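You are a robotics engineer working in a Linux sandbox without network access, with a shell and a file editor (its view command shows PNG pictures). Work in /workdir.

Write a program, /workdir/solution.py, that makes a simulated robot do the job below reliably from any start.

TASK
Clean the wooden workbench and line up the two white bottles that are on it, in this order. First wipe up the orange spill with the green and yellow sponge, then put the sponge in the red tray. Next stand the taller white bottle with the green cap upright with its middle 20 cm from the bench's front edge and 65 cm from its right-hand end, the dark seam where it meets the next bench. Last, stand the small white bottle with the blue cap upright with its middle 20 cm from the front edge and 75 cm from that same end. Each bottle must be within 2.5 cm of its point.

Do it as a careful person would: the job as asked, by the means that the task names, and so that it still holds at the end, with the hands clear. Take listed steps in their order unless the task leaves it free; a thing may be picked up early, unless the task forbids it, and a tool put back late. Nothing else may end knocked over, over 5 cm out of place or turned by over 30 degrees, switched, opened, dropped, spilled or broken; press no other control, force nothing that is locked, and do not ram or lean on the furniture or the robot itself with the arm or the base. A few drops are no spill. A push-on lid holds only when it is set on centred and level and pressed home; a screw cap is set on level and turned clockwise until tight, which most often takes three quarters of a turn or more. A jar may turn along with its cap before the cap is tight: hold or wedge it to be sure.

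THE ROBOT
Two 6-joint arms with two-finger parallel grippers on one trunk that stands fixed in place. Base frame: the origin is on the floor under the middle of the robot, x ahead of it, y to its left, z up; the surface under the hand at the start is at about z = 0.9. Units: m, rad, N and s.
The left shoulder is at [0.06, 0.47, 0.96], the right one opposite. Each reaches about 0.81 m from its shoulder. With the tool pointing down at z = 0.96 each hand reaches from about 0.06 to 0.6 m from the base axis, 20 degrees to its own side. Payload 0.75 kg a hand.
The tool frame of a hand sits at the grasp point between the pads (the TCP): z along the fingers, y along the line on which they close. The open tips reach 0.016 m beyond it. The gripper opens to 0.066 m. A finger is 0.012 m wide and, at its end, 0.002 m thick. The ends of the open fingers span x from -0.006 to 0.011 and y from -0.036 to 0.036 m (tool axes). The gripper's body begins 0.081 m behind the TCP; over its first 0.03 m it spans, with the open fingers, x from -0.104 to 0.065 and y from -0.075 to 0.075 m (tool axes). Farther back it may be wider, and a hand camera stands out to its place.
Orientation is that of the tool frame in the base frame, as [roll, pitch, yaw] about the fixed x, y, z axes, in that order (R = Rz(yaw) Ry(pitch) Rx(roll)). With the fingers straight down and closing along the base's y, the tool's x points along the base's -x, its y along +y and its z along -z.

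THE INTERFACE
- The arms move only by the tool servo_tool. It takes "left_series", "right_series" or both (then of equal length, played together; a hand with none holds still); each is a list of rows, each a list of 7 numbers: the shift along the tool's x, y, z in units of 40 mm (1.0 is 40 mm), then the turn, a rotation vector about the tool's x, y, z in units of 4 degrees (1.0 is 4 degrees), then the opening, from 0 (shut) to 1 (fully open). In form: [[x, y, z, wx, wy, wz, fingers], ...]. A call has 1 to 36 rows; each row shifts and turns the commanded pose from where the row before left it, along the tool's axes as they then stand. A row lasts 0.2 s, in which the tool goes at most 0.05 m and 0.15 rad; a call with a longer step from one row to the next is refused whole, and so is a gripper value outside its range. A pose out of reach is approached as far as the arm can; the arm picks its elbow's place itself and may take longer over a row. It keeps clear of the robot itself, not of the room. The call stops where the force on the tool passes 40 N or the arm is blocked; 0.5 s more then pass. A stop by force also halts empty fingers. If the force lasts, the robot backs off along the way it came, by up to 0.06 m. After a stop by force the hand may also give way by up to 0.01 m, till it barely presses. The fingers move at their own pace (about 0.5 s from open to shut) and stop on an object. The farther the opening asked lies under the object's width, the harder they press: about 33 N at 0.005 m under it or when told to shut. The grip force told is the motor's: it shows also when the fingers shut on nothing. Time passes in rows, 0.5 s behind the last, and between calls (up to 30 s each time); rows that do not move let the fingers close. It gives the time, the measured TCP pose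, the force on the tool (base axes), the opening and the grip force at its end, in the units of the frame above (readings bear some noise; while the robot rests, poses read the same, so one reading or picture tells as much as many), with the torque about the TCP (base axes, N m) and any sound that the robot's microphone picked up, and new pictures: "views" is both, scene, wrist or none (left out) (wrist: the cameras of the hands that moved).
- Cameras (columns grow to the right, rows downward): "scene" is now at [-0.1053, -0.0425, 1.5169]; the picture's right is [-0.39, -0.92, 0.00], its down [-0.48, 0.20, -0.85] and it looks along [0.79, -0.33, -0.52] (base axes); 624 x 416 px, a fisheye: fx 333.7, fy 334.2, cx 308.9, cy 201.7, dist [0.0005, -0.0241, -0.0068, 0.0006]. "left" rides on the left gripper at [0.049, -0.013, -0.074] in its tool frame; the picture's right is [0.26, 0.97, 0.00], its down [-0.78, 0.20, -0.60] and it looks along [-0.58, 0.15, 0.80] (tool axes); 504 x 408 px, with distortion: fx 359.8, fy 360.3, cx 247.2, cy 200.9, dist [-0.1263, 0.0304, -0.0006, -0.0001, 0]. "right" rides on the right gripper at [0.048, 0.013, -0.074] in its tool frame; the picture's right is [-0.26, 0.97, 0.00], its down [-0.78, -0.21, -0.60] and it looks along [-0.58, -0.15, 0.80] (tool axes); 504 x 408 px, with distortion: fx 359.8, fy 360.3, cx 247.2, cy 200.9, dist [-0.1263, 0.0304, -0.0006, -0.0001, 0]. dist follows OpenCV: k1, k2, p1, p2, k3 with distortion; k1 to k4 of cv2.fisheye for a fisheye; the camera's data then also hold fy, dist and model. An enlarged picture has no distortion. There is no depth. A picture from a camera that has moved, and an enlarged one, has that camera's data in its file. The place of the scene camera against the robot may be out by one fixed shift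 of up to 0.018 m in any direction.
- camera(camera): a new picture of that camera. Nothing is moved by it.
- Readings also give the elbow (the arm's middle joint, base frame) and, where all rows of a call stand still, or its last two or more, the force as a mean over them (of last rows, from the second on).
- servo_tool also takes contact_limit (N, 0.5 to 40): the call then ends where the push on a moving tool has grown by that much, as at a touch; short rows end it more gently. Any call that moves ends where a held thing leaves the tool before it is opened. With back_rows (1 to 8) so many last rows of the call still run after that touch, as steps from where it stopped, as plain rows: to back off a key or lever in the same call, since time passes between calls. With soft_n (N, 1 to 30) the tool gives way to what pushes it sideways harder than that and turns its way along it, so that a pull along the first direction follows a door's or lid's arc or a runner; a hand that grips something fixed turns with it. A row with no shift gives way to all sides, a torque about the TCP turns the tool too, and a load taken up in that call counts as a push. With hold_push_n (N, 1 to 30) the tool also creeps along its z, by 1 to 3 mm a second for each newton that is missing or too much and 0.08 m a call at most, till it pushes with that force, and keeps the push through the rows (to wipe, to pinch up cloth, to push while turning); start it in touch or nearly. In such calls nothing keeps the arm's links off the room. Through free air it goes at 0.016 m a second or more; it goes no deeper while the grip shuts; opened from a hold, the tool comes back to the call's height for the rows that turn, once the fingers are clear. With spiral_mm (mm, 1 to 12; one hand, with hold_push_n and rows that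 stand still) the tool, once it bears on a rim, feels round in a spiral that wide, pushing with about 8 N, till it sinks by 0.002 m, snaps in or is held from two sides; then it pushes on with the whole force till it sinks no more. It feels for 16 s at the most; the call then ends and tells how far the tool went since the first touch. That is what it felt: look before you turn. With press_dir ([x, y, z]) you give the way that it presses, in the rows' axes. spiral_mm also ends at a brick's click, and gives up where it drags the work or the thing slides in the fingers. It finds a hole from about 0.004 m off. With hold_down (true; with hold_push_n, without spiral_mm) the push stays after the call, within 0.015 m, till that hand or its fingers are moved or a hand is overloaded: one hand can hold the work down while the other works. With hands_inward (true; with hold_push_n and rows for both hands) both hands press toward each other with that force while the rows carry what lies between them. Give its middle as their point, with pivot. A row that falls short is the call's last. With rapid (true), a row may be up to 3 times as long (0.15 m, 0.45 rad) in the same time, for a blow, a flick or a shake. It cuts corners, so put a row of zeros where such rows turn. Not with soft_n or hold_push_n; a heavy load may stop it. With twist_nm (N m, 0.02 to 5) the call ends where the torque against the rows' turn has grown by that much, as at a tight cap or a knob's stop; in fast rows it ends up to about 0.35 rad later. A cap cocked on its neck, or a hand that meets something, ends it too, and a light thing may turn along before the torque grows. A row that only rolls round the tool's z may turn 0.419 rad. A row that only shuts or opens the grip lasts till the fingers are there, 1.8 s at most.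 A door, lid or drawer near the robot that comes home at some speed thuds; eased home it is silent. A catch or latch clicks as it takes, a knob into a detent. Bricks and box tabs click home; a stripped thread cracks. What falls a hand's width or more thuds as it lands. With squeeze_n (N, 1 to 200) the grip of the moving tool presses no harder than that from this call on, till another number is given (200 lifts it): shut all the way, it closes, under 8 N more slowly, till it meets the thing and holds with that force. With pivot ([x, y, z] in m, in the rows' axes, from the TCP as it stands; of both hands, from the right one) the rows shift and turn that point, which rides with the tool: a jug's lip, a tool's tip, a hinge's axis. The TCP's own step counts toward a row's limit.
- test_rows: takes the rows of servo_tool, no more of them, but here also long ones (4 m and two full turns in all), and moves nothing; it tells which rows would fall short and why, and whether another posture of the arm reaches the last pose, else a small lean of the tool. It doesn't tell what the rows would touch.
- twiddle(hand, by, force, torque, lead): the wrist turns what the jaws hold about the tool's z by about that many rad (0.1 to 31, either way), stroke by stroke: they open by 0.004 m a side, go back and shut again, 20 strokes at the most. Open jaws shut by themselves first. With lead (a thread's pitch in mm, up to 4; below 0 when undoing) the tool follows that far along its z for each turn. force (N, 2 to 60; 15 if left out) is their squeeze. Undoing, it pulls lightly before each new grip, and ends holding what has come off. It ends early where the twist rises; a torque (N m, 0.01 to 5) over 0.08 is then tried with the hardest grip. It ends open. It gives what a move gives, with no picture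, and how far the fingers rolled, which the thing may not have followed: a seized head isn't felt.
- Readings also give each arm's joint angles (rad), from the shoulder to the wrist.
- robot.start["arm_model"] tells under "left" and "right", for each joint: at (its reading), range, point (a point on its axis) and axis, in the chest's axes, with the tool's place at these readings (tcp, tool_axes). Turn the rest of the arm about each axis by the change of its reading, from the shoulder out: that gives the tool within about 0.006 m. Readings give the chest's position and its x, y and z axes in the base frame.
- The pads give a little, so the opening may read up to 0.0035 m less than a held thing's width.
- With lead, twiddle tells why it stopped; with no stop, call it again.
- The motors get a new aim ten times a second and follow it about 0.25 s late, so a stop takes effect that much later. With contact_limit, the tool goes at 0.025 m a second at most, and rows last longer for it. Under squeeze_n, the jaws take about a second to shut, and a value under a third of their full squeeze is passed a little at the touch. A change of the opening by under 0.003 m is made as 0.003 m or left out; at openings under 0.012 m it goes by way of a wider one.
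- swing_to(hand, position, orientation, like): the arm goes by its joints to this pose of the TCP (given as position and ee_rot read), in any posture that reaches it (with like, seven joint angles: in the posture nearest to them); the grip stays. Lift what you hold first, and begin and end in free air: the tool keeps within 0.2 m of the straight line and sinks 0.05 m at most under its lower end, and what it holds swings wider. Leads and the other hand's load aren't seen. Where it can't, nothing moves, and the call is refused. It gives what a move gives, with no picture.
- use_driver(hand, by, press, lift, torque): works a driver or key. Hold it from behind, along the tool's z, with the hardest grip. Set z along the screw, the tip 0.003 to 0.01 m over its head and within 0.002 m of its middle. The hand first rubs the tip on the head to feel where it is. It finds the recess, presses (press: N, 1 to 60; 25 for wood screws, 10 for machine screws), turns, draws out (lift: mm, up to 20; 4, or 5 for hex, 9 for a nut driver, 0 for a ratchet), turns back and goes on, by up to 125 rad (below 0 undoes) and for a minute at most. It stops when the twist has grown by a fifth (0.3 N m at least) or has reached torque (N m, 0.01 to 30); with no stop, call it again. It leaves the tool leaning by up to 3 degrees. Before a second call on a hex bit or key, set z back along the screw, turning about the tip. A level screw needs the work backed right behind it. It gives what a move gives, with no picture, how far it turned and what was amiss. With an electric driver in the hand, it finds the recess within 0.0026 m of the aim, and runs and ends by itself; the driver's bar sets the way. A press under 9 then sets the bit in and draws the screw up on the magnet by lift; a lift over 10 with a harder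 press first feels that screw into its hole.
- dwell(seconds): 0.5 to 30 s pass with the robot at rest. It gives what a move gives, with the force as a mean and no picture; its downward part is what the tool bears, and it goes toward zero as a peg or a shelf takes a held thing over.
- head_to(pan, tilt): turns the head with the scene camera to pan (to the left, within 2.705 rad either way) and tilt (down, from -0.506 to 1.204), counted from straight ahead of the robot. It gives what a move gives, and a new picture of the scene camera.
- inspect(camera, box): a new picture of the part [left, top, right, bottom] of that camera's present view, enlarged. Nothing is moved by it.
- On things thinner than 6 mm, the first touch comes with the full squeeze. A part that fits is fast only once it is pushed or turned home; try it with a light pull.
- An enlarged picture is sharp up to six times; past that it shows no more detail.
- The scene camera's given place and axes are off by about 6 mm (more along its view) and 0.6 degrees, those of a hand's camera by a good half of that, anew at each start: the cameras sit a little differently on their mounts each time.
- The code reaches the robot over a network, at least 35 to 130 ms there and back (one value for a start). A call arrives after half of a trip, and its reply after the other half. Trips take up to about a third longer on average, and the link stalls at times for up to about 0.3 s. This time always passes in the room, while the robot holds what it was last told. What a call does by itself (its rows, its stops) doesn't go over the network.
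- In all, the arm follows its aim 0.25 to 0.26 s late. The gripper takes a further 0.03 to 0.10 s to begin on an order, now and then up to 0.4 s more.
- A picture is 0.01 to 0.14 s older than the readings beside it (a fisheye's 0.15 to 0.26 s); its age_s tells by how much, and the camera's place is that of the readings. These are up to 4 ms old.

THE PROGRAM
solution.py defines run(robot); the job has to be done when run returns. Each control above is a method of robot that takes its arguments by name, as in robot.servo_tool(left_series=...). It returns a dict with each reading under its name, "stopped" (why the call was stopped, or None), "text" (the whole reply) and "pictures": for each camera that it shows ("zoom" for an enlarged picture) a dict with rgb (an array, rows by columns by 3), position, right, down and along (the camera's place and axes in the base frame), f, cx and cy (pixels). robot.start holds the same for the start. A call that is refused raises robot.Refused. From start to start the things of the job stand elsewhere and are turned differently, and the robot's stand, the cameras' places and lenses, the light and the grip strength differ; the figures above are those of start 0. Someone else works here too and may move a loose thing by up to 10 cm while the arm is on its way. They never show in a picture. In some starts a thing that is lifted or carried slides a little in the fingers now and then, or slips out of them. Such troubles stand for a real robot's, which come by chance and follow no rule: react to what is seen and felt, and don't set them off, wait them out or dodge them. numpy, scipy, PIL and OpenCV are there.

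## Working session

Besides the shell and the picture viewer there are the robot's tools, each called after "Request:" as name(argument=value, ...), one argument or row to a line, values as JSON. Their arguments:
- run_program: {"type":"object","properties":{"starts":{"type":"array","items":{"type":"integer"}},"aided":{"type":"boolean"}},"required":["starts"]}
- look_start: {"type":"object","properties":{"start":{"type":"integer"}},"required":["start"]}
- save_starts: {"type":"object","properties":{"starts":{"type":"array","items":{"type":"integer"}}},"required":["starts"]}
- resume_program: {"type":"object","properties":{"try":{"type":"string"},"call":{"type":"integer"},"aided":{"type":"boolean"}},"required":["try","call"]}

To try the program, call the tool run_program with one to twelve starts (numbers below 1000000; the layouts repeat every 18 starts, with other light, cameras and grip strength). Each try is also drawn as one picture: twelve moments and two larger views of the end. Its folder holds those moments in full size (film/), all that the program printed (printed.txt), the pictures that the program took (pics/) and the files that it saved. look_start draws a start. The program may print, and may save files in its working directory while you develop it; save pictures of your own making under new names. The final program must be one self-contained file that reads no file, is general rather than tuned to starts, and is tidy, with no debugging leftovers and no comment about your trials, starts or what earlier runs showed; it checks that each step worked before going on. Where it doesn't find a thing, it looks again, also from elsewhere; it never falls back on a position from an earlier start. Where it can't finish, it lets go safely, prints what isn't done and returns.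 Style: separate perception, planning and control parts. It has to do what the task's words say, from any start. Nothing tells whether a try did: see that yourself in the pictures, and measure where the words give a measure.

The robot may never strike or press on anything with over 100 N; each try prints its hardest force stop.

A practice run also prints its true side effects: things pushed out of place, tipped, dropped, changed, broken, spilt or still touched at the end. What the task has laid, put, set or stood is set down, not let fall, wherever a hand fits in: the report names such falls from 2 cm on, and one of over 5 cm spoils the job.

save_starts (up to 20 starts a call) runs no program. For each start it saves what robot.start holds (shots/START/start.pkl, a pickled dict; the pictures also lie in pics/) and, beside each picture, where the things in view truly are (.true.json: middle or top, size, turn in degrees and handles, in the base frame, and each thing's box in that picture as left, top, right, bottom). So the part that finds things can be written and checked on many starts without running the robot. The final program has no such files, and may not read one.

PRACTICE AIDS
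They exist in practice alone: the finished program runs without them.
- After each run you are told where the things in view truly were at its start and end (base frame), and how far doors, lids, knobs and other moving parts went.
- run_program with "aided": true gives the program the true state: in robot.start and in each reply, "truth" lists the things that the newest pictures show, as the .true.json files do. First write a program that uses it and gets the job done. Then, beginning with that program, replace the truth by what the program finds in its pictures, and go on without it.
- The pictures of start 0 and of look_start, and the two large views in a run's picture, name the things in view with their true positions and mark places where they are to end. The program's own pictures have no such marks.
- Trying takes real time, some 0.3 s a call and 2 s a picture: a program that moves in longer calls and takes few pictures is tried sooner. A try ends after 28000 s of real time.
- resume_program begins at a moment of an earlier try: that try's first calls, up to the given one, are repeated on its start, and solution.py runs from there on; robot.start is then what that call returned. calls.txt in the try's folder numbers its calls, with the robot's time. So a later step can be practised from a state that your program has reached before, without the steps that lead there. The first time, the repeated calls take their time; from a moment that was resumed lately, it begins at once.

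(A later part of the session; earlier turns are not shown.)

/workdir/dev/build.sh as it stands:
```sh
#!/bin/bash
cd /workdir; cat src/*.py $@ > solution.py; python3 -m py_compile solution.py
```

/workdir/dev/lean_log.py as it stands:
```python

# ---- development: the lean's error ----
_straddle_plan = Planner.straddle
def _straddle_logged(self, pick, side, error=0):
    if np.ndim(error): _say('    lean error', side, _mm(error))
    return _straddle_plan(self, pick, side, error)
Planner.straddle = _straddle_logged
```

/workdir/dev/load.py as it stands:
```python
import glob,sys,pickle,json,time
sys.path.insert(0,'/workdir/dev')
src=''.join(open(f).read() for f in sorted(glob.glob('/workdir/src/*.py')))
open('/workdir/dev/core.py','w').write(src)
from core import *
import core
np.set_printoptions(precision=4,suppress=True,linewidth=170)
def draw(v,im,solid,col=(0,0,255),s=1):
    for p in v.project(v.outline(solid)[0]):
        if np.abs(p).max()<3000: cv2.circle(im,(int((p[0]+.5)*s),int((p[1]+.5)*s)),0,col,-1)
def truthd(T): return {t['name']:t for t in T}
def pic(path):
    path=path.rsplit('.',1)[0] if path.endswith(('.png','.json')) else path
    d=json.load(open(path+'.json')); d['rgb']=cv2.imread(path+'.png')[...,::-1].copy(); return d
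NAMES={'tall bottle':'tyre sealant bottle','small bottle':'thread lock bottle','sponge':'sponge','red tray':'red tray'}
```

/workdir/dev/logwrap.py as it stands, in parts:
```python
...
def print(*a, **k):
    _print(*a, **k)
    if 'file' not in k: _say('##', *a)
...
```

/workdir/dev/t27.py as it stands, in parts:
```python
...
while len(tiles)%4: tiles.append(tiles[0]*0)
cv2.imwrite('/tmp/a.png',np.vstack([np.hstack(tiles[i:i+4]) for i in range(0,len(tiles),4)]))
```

```bash
cd /workdir/dev; cat t29.py; cat t30.py; ls ../runs/058_start1053 ../runs/058_start1053/pics | head -60 | tr '\n' ' '; sed -n 45,80p ../runs/058_start1053/calls.txt | cut -c1-170
```

```text
from load import *
# caches the spill's place, before and after, for all whole runs given
import os
out={}
for d in sorted(sum((glob.glob(f'/workdir/runs/{a}_*') for a in sys.argv[1:]),[])):
    try:
        w=View(pic(sorted(glob.glob(d+'/pics/*_scene.png'))[1])); cam=calibrate_on_deck(w)
        Z=sorted(glob.glob(d+'/pics/*_zoom.png')); V=[View(pic(z),cam) for z in Z]
        corner=find_bench_corner(V[0],find_bench_front(w)); spill=find_orange(V[1],corner,5e-4)[0]; c=spill.mean(0)
    except Exception as e:
        print(d,e); continue
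    px=w.project(surroundings(c)); mid=(px.min(0).clip(0)+px.max(0))/2
    off=[np.linalg.norm(w.project(cam.position+v.rays(v.size/2))-mid) for v in V]
    close=[z for z,o in zip(Z[2:],off[2:]) if o<min(off[2:])+0.5]
    out[d.split('/')[-1]]=dict(cam=(cam.position,cam.axes),corner=(corner.position,corner.axes),spill=spill,before=Z[1],close=close)
pickle.dump(out,open('/tmp/spills.pkl','wb')); print(len(out))
from load import *
S=pickle.load(open('/tmp/spills.pkl','rb')); tiles=[]
for k,s in S.items():
    cam=Pose(*s['cam']); c=s['spill'].mean(0)
    g=bench_grid(c[:2]-0.06,c[:2]+0.06,0.00075)[::-1,::-1][:160,:160]
    for i,z in enumerate(s['close'][:-1]):
        v=View(pic(z),cam); t=np.nan_to_num(v.sample(v.rgb,g)).astype(np.float32)
        t=(t/np.median(t.reshape(-1,3),0)-1)*400+np.array([170,150,120])
        t=t.clip(0,255).astype(np.uint8)[...,::-1].copy()
        cv2.putText(t,k.split('start')[-1]+f' p{i+1}',(5,15),0,0.5,(255,0,0),1); tiles.append(t)
while len(tiles)%9: tiles.append(tiles[0]*0)
cv2.imwrite('/tmp/c.png',np.vstack([np.hstack(tiles[i:i+9]) for i in range(0,len(tiles),9)]))
../runs/058_start1053: calls.txt film film.png pics printed.txt solution.py  ../runs/058_start1053/pics: 000_left.json 000_left.png 000_right.json 000_right.png 000_scene.json 000_scene.png 004_scene.json 004_scene.png 005_zoom.json 005_zoom.png 006_zoom.json 006_zoom.png 007_zoom.json 007_zoom.png 008_zoom.json 008_zoom.png 009_zoom.json 009_zoom.png 010_zoom.json 010_zoom.png 011_zoom.json 011_zoom.png 017_zoom.json 017_zoom.png 018_right.json 018_right.png 023_right.json 023_right.png 026_right.json 026_right.png 041_right.json 041_right.png 049_zoom.json 049_zoom.png 072_zoom.json 072_zoom.png 073_zoom.json 073_zoom.png 074_zoom.json 074_zoom.png 086_right.json 086_right.png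 091_zoom.json 091_zoom.png 092_zoom.json 092_zoom.png 093_zoom.json 093_zoom.png 094_zoom.json 094_zoom.png 095_zoom.json 45 53.8 s servo_tool
46 57.6 s servo_tool
47 61.4 s servo_tool
48 65.2 s servo_tool
49 69.0 s servo_tool
50 73.3 s servo_tool
51 75.7 s servo_tool
52 76.7 s servo_tool
53 78.5 s servo_tool
54 80.1 s servo_tool
55 81.7 s servo_tool
56 83.2 s servo_tool
57 84.7 s servo_tool
58 85.7 s servo_tool
59 85.7 s inspect
60 85.9 s inspect
61 86.1 s inspect
62 88.0 s servo_tool
63 89.2 s servo_tool
64 90.4 s servo_tool
65 91.5 s servo_tool
66 92.9 s servo_tool
67 94.3 s servo_tool
68 95.9 s servo_tool
69 97.3 s servo_tool
70 98.8 s servo_tool
71 98.9 s camera
72 100.8 s servo_tool
73 102.0 s servo_tool
74 104.8 s servo_tool
75 104.9 s inspect
76 105.1 s inspect
77 105.3 s inspect
78 105.8 s inspect
79 107.4 s inspect
80 107.6 s inspect
```

```bash
cd /workdir/dev; python3 t29.py 057 058; python3 t30.py; python3 -c "
import cv2; print(cv2.imread('/tmp/c.png').shape)"
```

```text
18
(800, 1440, 3)
```

View /tmp/c.png

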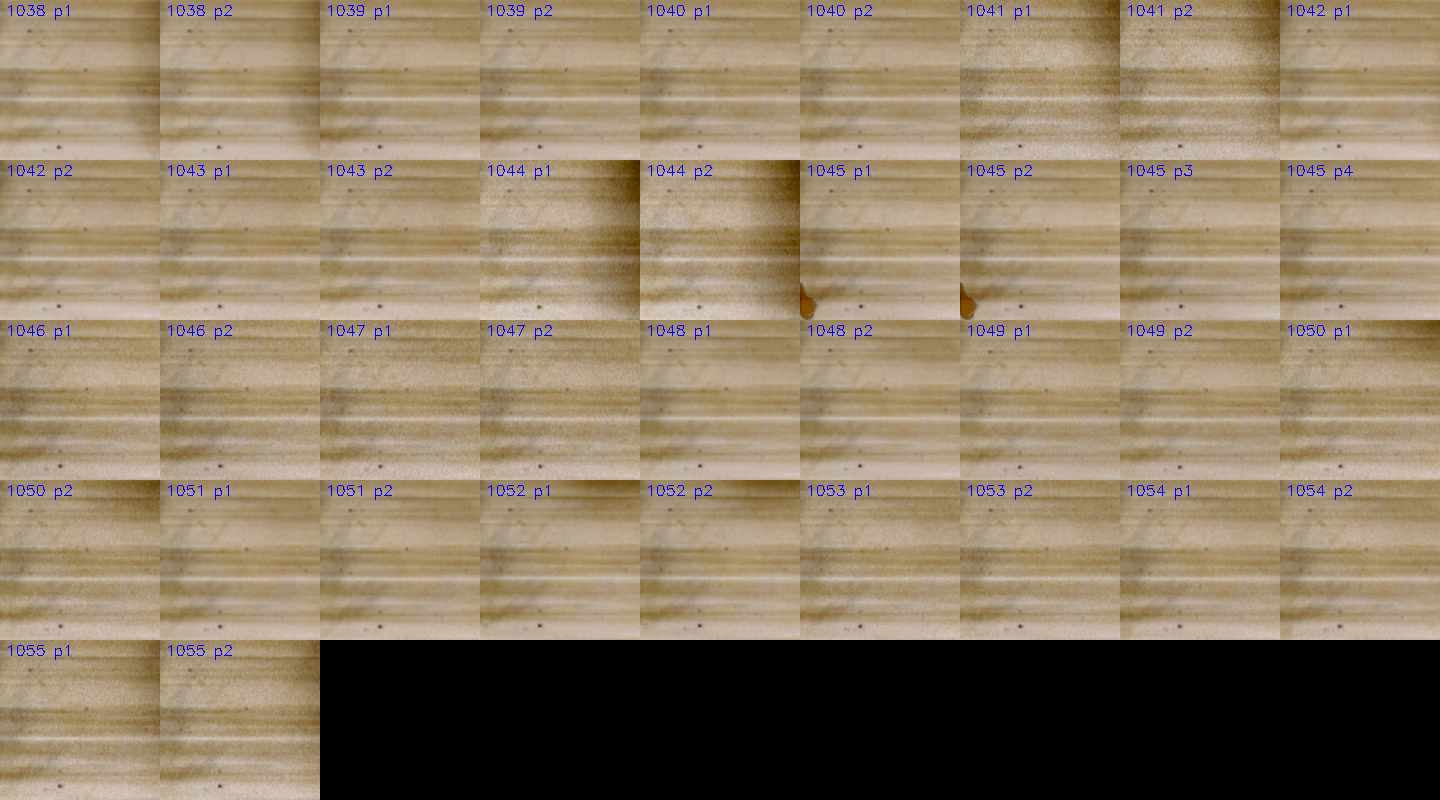

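```bash
cd /workdir; dev/build.sh dev/logwrap.py dev/lean_log.py
```

```text
(no output)
```

Request:
run_program(
  starts=[1053,1047],
  aided=true,
)

```text
start 1053: the program ran to its end; ended at 169 s after 144 calls; force stops 0; side effects: none; picture: runs/059_start1053/film.png
truly, at the start (base frame, m): sponge middle [0.41, -0.147, 0.916]; red tray middle [0.525, -0.343, 0.922], turned 91.0 degrees; tyre sealant bottle middle [0.489, 0.169, 0.965], turned 92.0 degrees; tyre bench top top [0.418, 0.02, 0.9], turned -90.0 degrees; thread lock bottle middle [0.429, 0.196, 0.945], turned 52.0 degrees; tube patch middle [0.35, -0.32, 0.901], turned 90.0 degrees; tube patch middle [0.37, -0.36, 0.901], turned 90.0 degrees; tube patch middle [0.35, -0.4, 0.901], turned 90.0 degrees
truly, at the end (base frame, m): sponge middle [0.52, -0.346, 0.92]; red tray middle [0.525, -0.354, 0.922], turned 91.0 degrees; tyre sealant bottle middle [0.469, -0.082, 0.965], turned 42.0 degrees; tyre bench top top [0.418, 0.02, 0.9], turned -90.0 degrees; thread lock bottle middle [0.471, 0.014, 0.945], turned 77.0 degrees; tube patch middle [0.35, -0.4, 0.901], turned 90.0 degrees; half-filled inner tube middle [0.45, -0.58, 0.915], turned 130.0 degrees; tube patch middle [0.37, -0.36, 0.901], turned 90.0 degrees; scooter wheel middle [0.42, 0.62, 0.925], turned -70.0 degrees; tube patch middle [0.35, -0.32, 0.901], turned 90.0 degrees; rubber mallet middle [0.595, 0.32, 0.929], turned 90.0 degrees; half-filled inner tube middle [0.41, -0.85, 0.915], turned 130.0 degrees; patch press start button middle [0.643, -0.6, 0.93], slid to -0.0 (shut 0.0, open 0.003)
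truly, parts that move: patch press start button slides from 0 (shut) to 3 (open) mm: -0 at the start, -0 to -0 on the way, -0 at the end; patch press power switch turns from 0 (shut) to 50 (open) degrees: -0 at the start, -0 to -0 on the way, -0 at the end; tyre inflator vent button slides from 0 (shut) to 3 (open) mm: -0 at the start, -0 to -0 on the way, -0 at the end; tyre inflator fill button slides from 0 (shut) to 3 (open) mm: -0 at the start, -0 to -0 on the way, -0 at the end; tyre inflator pressure dial turns from 0 (shut) to 120 (open) degrees: -0 at the start, -0 to -0 on the way, -0 at the end; bead breaker lever turns from 0 (shut) to 70 (open) degrees: -0 at the start, -0 to -0 on the way, -0 at the end; compressor power switch turns from 0 (shut) to 50 (open) degrees: -0 at the start, -0 to -0 on the way, -0 at the end
The job is done.

start 1047: the program ran to its end; ended at 161 s after 139 calls; force stops 0; side effects: none; picture: runs/059_start1047/film.png
truly, at the start (base frame, m): sponge middle [0.272, -0.16, 0.916]; red tray middle [0.446, -0.335, 0.922], turned -94.0 degrees; tyre sealant bottle middle [0.433, 0.192, 0.965], turned 91.0 degrees; tyre bench top top [0.368, 0.02, 0.9], turned -90.0 degrees; thread lock bottle middle [0.365, 0.185, 0.945], turned 148.0 degrees; tube patch middle [0.3, -0.32, 0.901], turned 90.0 degrees; tube patch middle [0.32, -0.36, 0.901], turned 90.0 degrees; tube patch middle [0.3, -0.4, 0.901], turned 90.0 degrees; air hose middle [0.637, 0.043, 0.912]; air chuck middle [0.71, -0.085, 0.957], turned -90.0 degrees
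truly, at the end (base frame, m): sponge middle [0.444, -0.353, 0.92]; red tray middle [0.446, -0.335, 0.922], turned -94.0 degrees; tyre sealant bottle middle [0.409, -0.077, 0.965], turned 156.0 degrees; tyre bench top top [0.368, 0.02, 0.9], turned -90.0 degrees; thread lock bottle middle [0.415, 0.012, 0.945], turned 154.0 degrees; half-filled inner tube middle [0.4, -0.58, 0.915], turned 130.0 degrees; tube patch middle [0.3, -0.4, 0.901], turned 90.0 degrees; scooter wheel middle [0.37, 0.62, 0.925], turned -70.0 degrees; tube patch middle [0.32, -0.36, 0.901], turned 90.0 degrees; tube patch middle [0.3, -0.32, 0.901], turned 90.0 degrees; rubber mallet middle [0.545, 0.32, 0.929], turned 90.0 degrees; patch press start button middle [0.593, -0.6, 0.93], slid to -0.0 (shut 0.0, open 0.003); patch press power switch middle [0.58, -0.655, 0.924], turned to -0.0 degrees (shut 0.0, open 50.0); half-filled inner tube middle [0.36, -0.85, 0.915], turned 130.0 degrees
truly, parts that move: patch press start button slides from 0 (shut) to 3 (open) mm: -0 at the start, -0 to -0 on the way, -0 at the end; patch press power switch turns from 0 (shut) to 50 (open) degrees: -0 at the start, -0 to -0 on the way, -0 at the end; tyre inflator vent button slides from 0 (shut) to 3 (open) mm: -0 at the start, -0 to -0 on the way, -0 at the end; tyre inflator fill button slides from 0 (shut) to 3 (open) mm: -0 at the start, -0 to -0 on the way, -0 at the end; tyre inflator pressure dial turns from 0 (shut) to 120 (open) degrees: -0 at the start, -0 to -0 on the way, -0 at the end; bead breaker lever turns from 0 (shut) to 70 (open) degrees: -0 at the start, -0 to -0 on the way, -0 at the end; compressor power switch turns from 0 (shut) to 50 (open) degrees: -0 at the start, -0 to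 -0 on the way, -0 at the end; compressor drain valve turns from 0 (shut) to 90 (open) degrees: -0 at the start, -0 to -0 on the way, -0 at the end
The job is done.
```

```bash
cd /workdir; cp dev/solution_057.py solution.py; md5sum solution.py; sed -n '/notice_moves/,$p' runs/059_start1053/log.txt | sed -n '/lower<set_down/,/park</p' | head -16 | cut -c1-175; grep -c . runs/058_start1047/calls.txt; awk '{print $4}' runs/058_start1047/calls.txt | cut -c1-1 | tr -d '\n'; echo;  awk '{print $4}' runs/059_start1047/calls.txt | cut -c1-1 | tr -d '\n'; echo; cd dev; python3 - <<'EOF'
import cv2,glob,numpy as np
d='../runs/058_start1053'
a=[cv2.imread(f) for f in (d+'/pics/072_zoom.png',d+'/pics/086_right.png',d+'/pics/091_zoom.png')]
a=[cv2.resize(x,(int(x.shape[1]*330/x.shape[0]),330)) for x in a]
cv2.imwrite('/tmp/c.png',np.hstack(a))
EOF
```

```text
1dcccdf0c9e4add86ac58f170cc7b062  solution.py
60 ser lower<set_down r6 t77 p[0.531, -0.346, 0.928] F[2.5, -0.2, 6.4] g0.030/10.9 | spong [0.525, -0.346, 0.924] 0.945
61 ser lower<set_down r3 t78 p[0.531, -0.345, 0.921] F[-3.2, 0.1, 7.8] g0.030/11.9 | spong [0.524, -0.346, 0.921] 0.939
62 ser set_fingers<let_go r2 t80 p[0.532, -0.342, 0.922] F[-3.6, 0.2, 9.0] g0.065/0.0 | spong [0.524, -0.344, 0.92] 0.936 | red t [0.526, -0.353, 0.922] 0
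63 ser leave_sponge<set_down r2 t80 p[0.53, -0.346, 0.947] F[-0.1, 0.3, -8.6] g0.066/0.0 | spong [0.523, -0.345, 0.922] 0.94 | red t [0.525, -0.354, 0.922] 0
64 ser move<leave_sponge r4 t82 p[0.53, -0.343, 0.956] F[17.6, 4.8, 0.0] g0.066/0.0 | spong [0.527, -0.334, 0.932] 0.961
65 ser move<leave_sponge r4 t83 p[0.533, -0.341, 0.96] F[-14.6, -3.3, -2.9] g0.066/0.1 | spong [0.527, -0.332, 0.931] 0.959
66 ser move<leave_sponge r5 t85 p[0.532, -0.343, 0.957] F[-14.4, -5.0, -3.7] g0.066/0.0 | spong [0.521, -0.341, 0.922] 0.94
67 ser move<leave_sponge r4 t86 p[0.531, -0.344, 0.96] F[17.2, 7.4, 0.2] g0.066/0.1 | spong [0.52, -0.346, 0.92] 0.936
68 ser move<leave_sponge r4 t88 p[0.532, -0.342, 0.971] F[14.5, 5.2, -1.6] g0.066/0.0
69 cam view<sight
    sight sponge tool-axes shift [2.0, -6.8, -5.1] turn [5.8, -3.4, -1.9] in-tool [28.3, -9.4, 49.9] corr [-2.4, -2.5, -10.0] [2.8, -6.0, 3.2]
70 ser park<clear_hands r6 t90 p[0.498, -0.346, 1.044] F[1.8, -1.5, -8.2] g0.066/0.0
99 ser lower<set_down l2 t118 p[0.467, -0.086, 0.972] F[4.5, -6.1, 4.3] g0.044/33.2 | tall  [0.467, -0.08, 0.973] 1
100 ser lower<set_down l3 t120 p[0.468, -0.085, 0.964] F[1.6, -1.4, 7.3] g0.044/32.6 | tall  [0.469, -0.08, 0.965] 0
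101 ser lower<set_down l3 t121 p[0.469, -0.086, 0.964] F[3.1, -3.3, 10.5] g0.044/32.6 | tall  [0.47, -0.081, 0.965] 0
102 ser lower<set_down l3 t122 p[0.469, -0.086, 0.964] F[7.3, -8.4, 10.9] g0.044/32.9
173
sshiiiiiiissssicscsscssssssssssscsssssisssssssssssssiiissssssssscsssiiiiiisssssicscssssssssiisssssssssssiiiiissssicscsssssssiissssssssssssssiiiiisssssicscssssiissssssssiiiii
sshiiiiiiissssicscsscssssssssssscsssssissssssssssssssiiissssssssscsssiiiiiisssssicscssssssssiisssssssssssiiiiisssicscssssssiisssssssssiiiii
```

View /tmp/c.png

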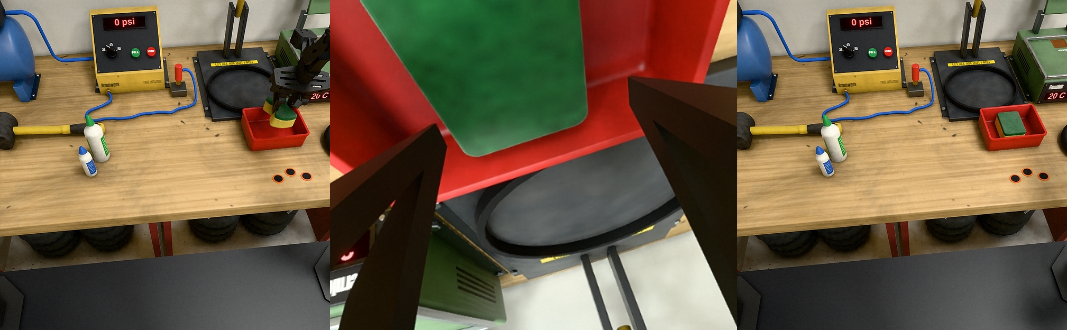

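```bash
cd /workdir/dev; python3 - <<'EOF'
import cv2,glob,numpy as np,json,os
tiles=[]
def overview(d):
    Z=sorted(glob.glob(d+'/pics/*_zoom.json')); ref=json.load(open(Z[1]))
    return [z[:-5]+'.png' for z in Z if abs(json.load(open(z))['f']-ref['f'])<1 and np.allclose(json.load(open(z))['along'],ref['along'],atol=2e-3)]
def tile(f,label):
    im=cv2.imread(f); h,w=im.shape[:2]; im=cv2.resize(im[int(h*.12):int(h*.8)],(300,int(h*.68*300/w))); im=cv2.resize(im,(300,200))
    cv2.putText(im,label,(4,190),0,0.55,(0,255,255),2); return im
for d in sorted(glob.glob('../runs/057_*')+glob.glob('../runs/058_*')):
    tiles.append(tile(overview(d)[-1],d[-4:]+' end'))
o=overview('../runs/058_start1047'); tiles+= [tile(f,'1047 '+os.path.basename(f)[:3]) for f in o[-4:-2]]
cv2.imwrite('/tmp/a.png',np.vstack([np.hstack(tiles[i:i+5]) for i in range(0,20,5)]))
EOF
```

```text
(no output)
```

View /tmp/a.png

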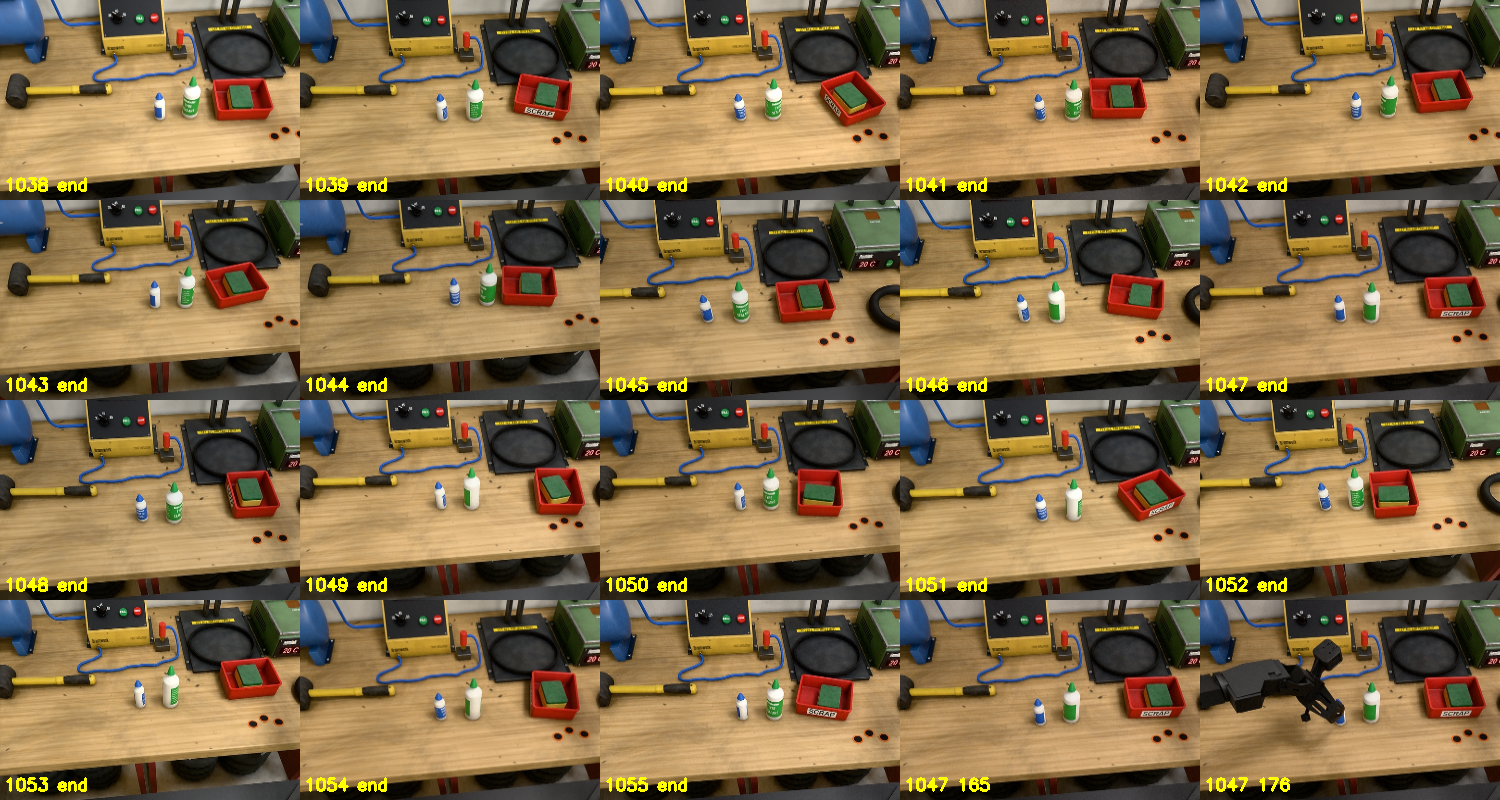

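Request:
run_program(
  starts=[20017,31415,52711,86420,271828,999983],
)

```text
start 20017: the program ran to its end; ended at 167 s after 138 calls; force stops 2, the hardest at 40 N; side effects: none; picture: runs/060_start20017/film.png
truly, at the start (base frame, m): sponge middle [0.261, 0.021, 0.916]; red tray middle [0.45, -0.18, 0.922], turned 90.0 degrees; tyre sealant bottle middle [0.428, 0.266, 0.965], turned -68.0 degrees; tyre bench top top [0.368, 0.12, 0.9], turned -90.0 degrees; thread lock bottle middle [0.323, 0.281, 0.945], turned -138.0 degrees; tube patch middle [0.3, -0.22, 0.901], turned 90.0 degrees; tube patch middle [0.32, -0.26, 0.901], turned 90.0 degrees; tube patch middle [0.3, -0.3, 0.901], turned 90.0 degrees; air hose middle [0.637, 0.143, 0.912]; rubber mallet middle [0.545, 0.42, 0.929], turned 90.0 degrees
truly, at the end (base frame, m): sponge middle [0.456, -0.199, 0.92]; red tray middle [0.447, -0.181, 0.922], turned 90.0 degrees; tyre sealant bottle middle [0.42, 0.015, 0.965], turned -69.0 degrees; tyre bench top top [0.368, 0.12, 0.9], turned -90.0 degrees; thread lock bottle middle [0.424, 0.117, 0.945], turned -159.0 degrees; half-filled inner tube middle [0.4, -0.48, 0.915], turned 130.0 degrees; tube patch middle [0.3, -0.3, 0.901], turned 90.0 degrees; half-filled inner tube middle [0.36, -0.75, 0.915], turned 130.0 degrees; rubber mallet middle [0.545, 0.42, 0.929], turned 90.0 degrees; tube patch middle [0.32, -0.26, 0.901], turned 90.0 degrees; scooter wheel middle [0.37, 0.72, 0.925], turned -70.0 degrees; patch press power switch middle [0.58, -0.555, 0.924], turned to -0.0 degrees (shut 0.0, open 50.0); patch press start button middle [0.593, -0.5, 0.93], slid to -0.0 (shut 0.0, open 0.003); tube patch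 middle [0.3, -0.22, 0.901], turned 90.0 degrees
truly, parts that move: patch press power switch turns from 0 (shut) to 50 (open) degrees: -0 at the start, -0 to -0 on the way, -0 at the end; patch press start button slides from 0 (shut) to 3 (open) mm: -0 at the start, -0 to -0 on the way, -0 at the end; tyre inflator vent button slides from 0 (shut) to 3 (open) mm: -0 at the start, -0 to -0 on the way, -0 at the end; tyre inflator fill button slides from 0 (shut) to 3 (open) mm: -0 at the start, -0 to -0 on the way, -0 at the end; tyre inflator pressure dial turns from 0 (shut) to 120 (open) degrees: -0 at the start, -0 to -0 on the way, -0 at the end; bead breaker lever turns from 0 (shut) to 70 (open) degrees: -0 at the start, -0 to -0 on the way, -0 at the end; compressor power switch turns from 0 (shut) to 50 (open) degrees: -0 at the start, -0 to -0 on the way, -0 at the end
The job is done.

start 31415: the program ran to its end; ended at 162 s after 142 calls; force stops 0; side effects: none; picture: runs/060_start31415/film.png
truly, at the start (base frame, m): sponge middle [0.408, -0.208, 0.916]; red tray middle [0.475, -0.354, 0.922], turned -7.0 degrees; tyre sealant bottle middle [0.515, 0.1, 0.965], turned 126.0 degrees; tyre bench top top [0.418, 0.02, 0.9], turned -90.0 degrees; thread lock bottle middle [0.299, 0.128, 0.945], turned 60.0 degrees; tube patch middle [0.35, -0.32, 0.901], turned 90.0 degrees; tube patch middle [0.37, -0.36, 0.901], turned 90.0 degrees; tube patch middle [0.35, -0.4, 0.901], turned 90.0 degrees; half-filled inner tube middle [0.45, -0.58, 0.915], turned 130.0 degrees; air hose middle [0.687, 0.043, 0.912]
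truly, at the end (base frame, m): sponge middle [0.486, -0.356, 0.92]; red tray middle [0.475, -0.354, 0.922], turned -7.0 degrees; tyre sealant bottle middle [0.465, -0.082, 0.965], turned 110.0 degrees; tyre bench top top [0.418, 0.02, 0.9], turned -90.0 degrees; thread lock bottle middle [0.461, 0.021, 0.945], turned 109.0 degrees; tube patch middle [0.35, -0.4, 0.901], turned 90.0 degrees; half-filled inner tube middle [0.45, -0.58, 0.915], turned 130.0 degrees; tube patch middle [0.37, -0.36, 0.901], turned 90.0 degrees; scooter wheel middle [0.42, 0.62, 0.925], turned -70.0 degrees; tube patch middle [0.35, -0.32, 0.901], turned 90.0 degrees; rubber mallet middle [0.595, 0.32, 0.929], turned 90.0 degrees; half-filled inner tube middle [0.41, -0.85, 0.915], turned 130.0 degrees; patch press start button middle [0.643, -0.6, 0.93], slid to -0.0 (shut 0.0, open 0.003)
truly, parts that move: patch press power switch turns from 0 (shut) to 50 (open) degrees: -0 at the start, -0 to -0 on the way, -0 at the end; patch press start button slides from 0 (shut) to 3 (open) mm: -0 at the start, -0 to -0 on the way, -0 at the end; tyre inflator vent button slides from 0 (shut) to 3 (open) mm: -0 at the start, -0 to -0 on the way, -0 at the end; tyre inflator fill button slides from 0 (shut) to 3 (open) mm: -0 at the start, -0 to -0 on the way, -0 at the end; bead breaker lever turns from 0 (shut) to 70 (open) degrees: -0 at the start, -0 to -0 on the way, -0 at the end; compressor power switch turns from 0 (shut) to 50 (open) degrees: -0 at the start, -0 to -0 on the way, -0 at the end; tyre inflator pressure dial turns from 0 (shut) to 120 (open) degrees: -0 at the start, -0 to -0 on the way, -0 at the end
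The job is done.

start 52711: the program ran to its end; ended at 170 s after 137 calls; force stops 0; side effects: none; picture: runs/060_start52711/film.png
truly, at the start (base frame, m): sponge middle [0.3, -0.16, 0.916]; red tray middle [0.454, -0.326, 0.922], turned -70.0 degrees; tyre sealant bottle middle [0.426, 0.099, 0.965], turned 60.0 degrees; tyre bench top top [0.368, 0.02, 0.9], turned -90.0 degrees; thread lock bottle middle [0.304, 0.106, 0.945], turned -68.0 degrees; tube patch middle [0.3, -0.32, 0.901], turned 90.0 degrees; tube patch middle [0.32, -0.36, 0.901], turned 90.0 degrees; tube patch middle [0.3, -0.4, 0.901], turned 90.0 degrees; half-filled inner tube middle [0.4, -0.58, 0.915], turned 130.0 degrees; air hose middle [0.637, 0.043, 0.912]; air chuck middle [0.71, -0.085, 0.957], turned -90.0 degrees
truly, at the end (base frame, m): sponge middle [0.457, -0.328, 0.92]; red tray middle [0.454, -0.326, 0.922], turned -70.0 degrees; tyre sealant bottle middle [0.42, -0.08, 0.965], turned 62.0 degrees; tyre bench top top [0.368, 0.02, 0.9], turned -90.0 degrees; thread lock bottle middle [0.419, 0.018, 0.945], turned -74.0 degrees; half-filled inner tube middle [0.4, -0.58, 0.915], turned 130.0 degrees; tube patch middle [0.3, -0.4, 0.901], turned 90.0 degrees; scooter wheel middle [0.37, 0.62, 0.925], turned -70.0 degrees; tube patch middle [0.32, -0.36, 0.901], turned 90.0 degrees; tube patch middle [0.3, -0.32, 0.901], turned 90.0 degrees; rubber mallet middle [0.545, 0.32, 0.929], turned 90.0 degrees; patch press start button middle [0.593, -0.6, 0.93], slid to -0.0 (shut 0.0, open 0.003); patch press power switch middle [0.58, -0.655, 0.924], turned to -0.0 degrees (shut 0.0, open 50.0); half-filled inner tube middle [0.36, -0.85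, 0.915], turned 130.0 degrees
truly, parts that move: patch press start button slides from 0 (shut) to 3 (open) mm: -0 at the start, -0 to -0 on the way, -0 at the end; patch press power switch turns from 0 (shut) to 50 (open) degrees: -0 at the start, -0 to -0 on the way, -0 at the end; tyre inflator vent button slides from 0 (shut) to 3 (open) mm: -0 at the start, -0 to -0 on the way, -0 at the end; tyre inflator fill button slides from 0 (shut) to 3 (open) mm: -0 at the start, -0 to -0 on the way, -0 at the end; tyre inflator pressure dial turns from 0 (shut) to 120 (open) degrees: -0 at the start, -0 to -0 on the way, -0 at the end; bead breaker lever turns from 0 (shut) to 70 (open) degrees: -0 at the start, -0 to -0 on the way, -0 at the end
The job is done.

start 86420: the program ran to its end; ended at 153 s after 138 calls; force stops 0; side effects: none; picture: runs/060_start86420/film.png
truly, at the start (base frame, m): sponge middle [0.449, -0.091, 0.916]; red tray middle [0.455, -0.283, 0.922], turned 74.0 degrees; tyre sealant bottle middle [0.457, 0.163, 0.965], turned 166.0 degrees; tyre bench top top [0.368, 0.07, 0.9], turned -90.0 degrees; thread lock bottle middle [0.356, 0.157, 0.945], turned 57.0 degrees; tube patch middle [0.3, -0.27, 0.901], turned 90.0 degrees; tube patch middle [0.32, -0.31, 0.901], turned 90.0 degrees; tube patch middle [0.3, -0.35, 0.901], turned 90.0 degrees; air hose middle [0.637, 0.093, 0.912]
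truly, at the end (base frame, m): sponge middle [0.449, -0.298, 0.92]; red tray middle [0.455, -0.283, 0.922], turned 74.0 degrees; tyre sealant bottle middle [0.421, -0.028, 0.965], turned 149.0 degrees; tyre bench top top [0.368, 0.07, 0.9], turned -90.0 degrees; thread lock bottle middle [0.408, 0.068, 0.945], turned 13.0 degrees; half-filled inner tube middle [0.4, -0.53, 0.915], turned 130.0 degrees; tube patch middle [0.3, -0.35, 0.901], turned 90.0 degrees; scooter wheel middle [0.37, 0.67, 0.925], turned -70.0 degrees; tube patch middle [0.32, -0.31, 0.901], turned 90.0 degrees; rubber mallet middle [0.545, 0.37, 0.929], turned 90.0 degrees; tube patch middle [0.3, -0.27, 0.901], turned 90.0 degrees; half-filled inner tube middle [0.36, -0.8, 0.915], turned 130.0 degrees; patch press start button middle [0.593, -0.55, 0.93], slid to -0.0 (shut 0.0, open 0.003); patch press power switch middle [0.58, -0.605, 0.924], turned to -0.0 degrees (shut 0.0, open 50.0)
truly, parts that move: patch press start button slides from 0 (shut) to 3 (open) mm: -0 at the start, -0 to -0 on the way, -0 at the end; patch press power switch turns from 0 (shut) to 50 (open) degrees: -0 at the start, -0 to -0 on the way, -0 at the end; bead breaker lever turns from 0 (shut) to 70 (open) degrees: -0 at the start, -0 to -0 on the way, -0 at the end; tyre inflator vent button slides from 0 (shut) to 3 (open) mm: -0 at the start, -0 to -0 on the way, -0 at the end; tyre inflator fill button slides from 0 (shut) to 3 (open) mm: -0 at the start, -0 to -0 on the way, -0 at the end; tyre inflator pressure dial turns from 0 (shut) to 120 (open) degrees: -0 at the start, -0 to -0 on the way, -0 at the end; compressor power switch turns from 0 (shut) to 50 (open) degrees: -0 at the start, -0 to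 -0 on the way, -0 at the end
The job is done.

start 271828: the program ran to its end; ended at 163 s after 138 calls; force stops 0; side effects: none; picture: runs/060_start271828/film.png
truly, at the start (base frame, m): sponge middle [0.405, -0.148, 0.916]; red tray middle [0.447, -0.337, 0.922], turned 167.0 degrees; tyre sealant bottle middle [0.441, 0.126, 0.965], turned 99.0 degrees; tyre bench top top [0.368, 0.02, 0.9], turned -90.0 degrees; thread lock bottle middle [0.261, 0.155, 0.945], turned -34.0 degrees; tube patch middle [0.3, -0.32, 0.901], turned 90.0 degrees; tube patch middle [0.32, -0.36, 0.901], turned 90.0 degrees; tube patch middle [0.3, -0.4, 0.901], turned 90.0 degrees; air hose middle [0.637, 0.044, 0.912]
truly, at the end (base frame, m): sponge middle [0.452, -0.339, 0.92]; red tray middle [0.447, -0.337, 0.922], turned 167.0 degrees; tyre sealant bottle middle [0.42, -0.082, 0.965], turned 67.0 degrees; tyre bench top top [0.368, 0.02, 0.9], turned -90.0 degrees; thread lock bottle middle [0.421, 0.015, 0.945], turned -34.0 degrees; half-filled inner tube middle [0.4, -0.58, 0.915], turned 130.0 degrees; tube patch middle [0.3, -0.4, 0.901], turned 90.0 degrees; scooter wheel middle [0.37, 0.62, 0.925], turned -70.0 degrees; tube patch middle [0.32, -0.36, 0.901], turned 90.0 degrees; tube patch middle [0.3, -0.32, 0.901], turned 90.0 degrees; rubber mallet middle [0.545, 0.32, 0.929], turned 90.0 degrees; patch press start button middle [0.593, -0.6, 0.93], slid to -0.0 (shut 0.0, open 0.003); patch press power switch middle [0.581, -0.655, 0.924], turned to -0.0 degrees (shut 0.0, open 50.0); half-filled inner tube middle [0.36, -0.85, 0.915], turned 130.0 degrees
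truly, parts that move: patch press start button slides from 0 (shut) to 3 (open) mm: -0 at the start, -0 to -0 on the way, -0 at the end; patch press power switch turns from 0 (shut) to 50 (open) degrees: -0 at the start, -0 to -0 on the way, -0 at the end; tyre inflator vent button slides from 0 (shut) to 3 (open) mm: -0 at the start, -0 to -0 on the way, -0 at the end; tyre inflator fill button slides from 0 (shut) to 3 (open) mm: -0 at the start, -0 to -0 on the way, -0 at the end; tyre inflator pressure dial turns from 0 (shut) to 120 (open) degrees: -0 at the start, -0 to -0 on the way, -0 at the end; bead breaker lever turns from 0 (shut) to 70 (open) degrees: -0 at the start, -0 to -0 on the way, -0 at the end; compressor power switch turns from 0 (shut) to 50 (open) degrees: -0 at the start, -0 to -0 on the way, -0 at the end
The job is done.

start 999983: the program ran to its end; ended at 178 s after 145 calls; force stops 0; side effects: none; picture: runs/060_start999983/film.png
truly, at the start (base frame, m): sponge middle [0.282, -0.176, 0.916]; red tray middle [0.456, -0.243, 0.922], turned -107.0 degrees; tyre sealant bottle middle [0.422, 0.122, 0.965], turned -136.0 degrees; tyre bench top top [0.368, 0.02, 0.9], turned -90.0 degrees; thread lock bottle middle [0.321, 0.107, 0.945], turned 114.0 degrees; tube patch middle [0.3, -0.32, 0.901], turned 90.0 degrees; tube patch middle [0.32, -0.36, 0.901], turned 90.0 degrees; tube patch middle [0.3, -0.4, 0.901], turned 90.0 degrees; air hose middle [0.637, 0.043, 0.912]; air chuck middle [0.71, -0.085, 0.957], turned -90.0 degrees
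truly, at the end (base frame, m): sponge middle [0.452, -0.256, 0.92]; red tray middle [0.456, -0.243, 0.922], turned -107.0 degrees; tyre sealant bottle middle [0.422, -0.084, 0.965], turned -126.0 degrees; tyre bench top top [0.368, 0.02, 0.9], turned -90.0 degrees; thread lock bottle middle [0.42, 0.017, 0.945], turned 105.0 degrees; half-filled inner tube middle [0.4, -0.58, 0.915], turned 130.0 degrees; tube patch middle [0.3, -0.4, 0.901], turned 90.0 degrees; scooter wheel middle [0.37, 0.62, 0.925], turned -70.0 degrees; tube patch middle [0.32, -0.36, 0.901], turned 90.0 degrees; tube patch middle [0.3, -0.32, 0.901], turned 90.0 degrees; rubber mallet middle [0.545, 0.32, 0.929], turned 90.0 degrees; patch press start button middle [0.593, -0.6, 0.93], slid to -0.0 (shut 0.0, open 0.003); patch press power switch middle [0.58, -0.655, 0.924], turned to -0.0 degrees (shut 0.0, open 50.0); half-filled inner tube middle [0.36, -0.85, 0.915], turned 130.0 degrees
truly, parts that move: patch press start button slides from 0 (shut) to 3 (open) mm: -0 at the start, -0 to -0 on the way, -0 at the end; patch press power switch turns from 0 (shut) to 50 (open) degrees: -0 at the start, -0 to -0 on the way, -0 at the end; tyre inflator vent button slides from 0 (shut) to 3 (open) mm: -0 at the start, -0 to -0 on the way, -0 at the end; tyre inflator fill button slides from 0 (shut) to 3 (open) mm: -0 at the start, -0 to -0 on the way, -0 at the end; tyre inflator pressure dial turns from 0 (shut) to 120 (open) degrees: -0 at the start, -0 to -0 on the way, -0 at the end; bead breaker lever turns from 0 (shut) to 70 (open) degrees: -0 at the start, -0 to -0 on the way, -0 at the end; compressor power switch turns from 0 (shut) to 50 (open) degrees: -0 at the start, -0 to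 -0 on the way, -0 at the end
The job is done.
```

```bash
cd /workdir/dev; md5sum ../solution.py solution_057.py ../runs/060_start20017/solution.py; python3 t29.py 060; python3 t30.py; python3 - <<'EOF'
import cv2,glob,numpy as np,json
tiles=[]
for d in sorted(glob.glob('../runs/060_*')):
    Z=sorted(glob.glob(d+'/pics/*_zoom.json')); ref=json.load(open(Z[1]))
    f=[z[:-5]+'.png' for z in Z if abs(json.load(open(z))['f']-ref['f'])<1 and np.allclose(json.load(open(z))['along'],ref['along'],atol=2e-3)][-1]
    im=cv2.imread(f); h=im.shape[0]; im=cv2.resize(im[int(h*.12):int(h*.8)],(240,160),interpolation=cv2.INTER_AREA); cv2.putText(im,d.split('start')[-1],(4,152),0,0.5,(0,255,255),1); tiles.append(im)
cv2.imwrite('/tmp/c.png',np.vstack([cv2.imread('/tmp/c.png'),np.hstack(tiles)]))
EOF
```

```text
1dcccdf0c9e4add86ac58f170cc7b062  ../solution.py
1dcccdf0c9e4add86ac58f170cc7b062  solution_057.py
1dcccdf0c9e4add86ac58f170cc7b062  ../runs/060_start20017/solution.py
6
```

View /tmp/c.png

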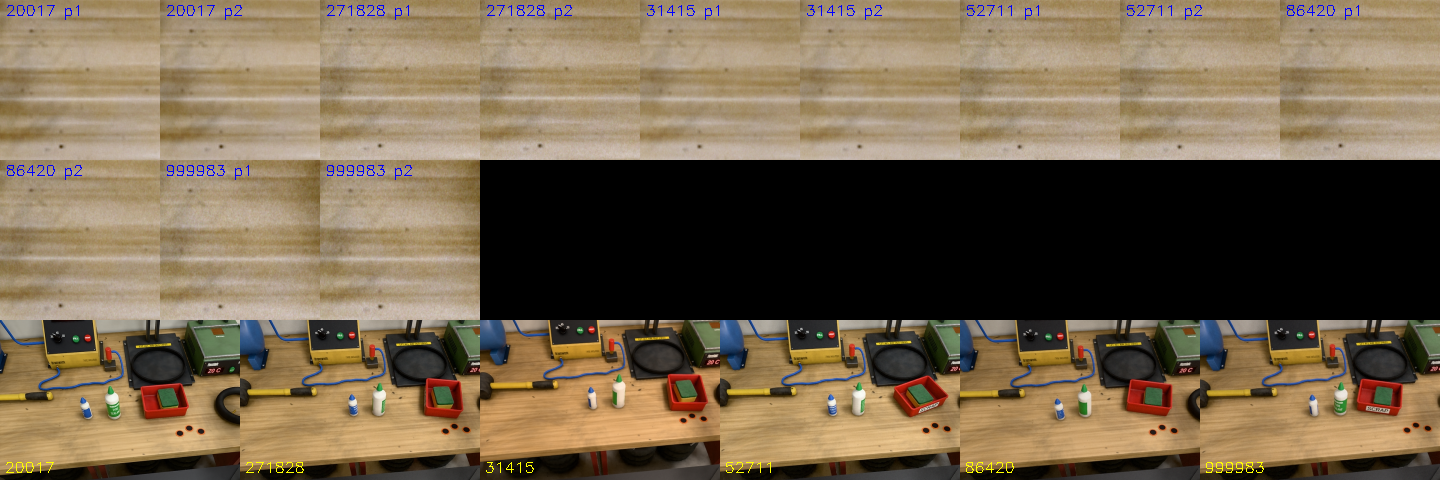

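```bash
cd /workdir && md5sum solution.py dev/solution_057.py && python3 -c "import ast;ast.parse(open('solution.py').read());print('parses')" && wc -l solution.py && grep -nE "open\(|pickle|truth|imwrite|\.save\(" solution.py | head
```

```text
1dcccdf0c9e4add86ac58f170cc7b062  solution.py
1dcccdf0c9e4add86ac58f170cc7b062  dev/solution_057.py
parses
1835 solution.py
```

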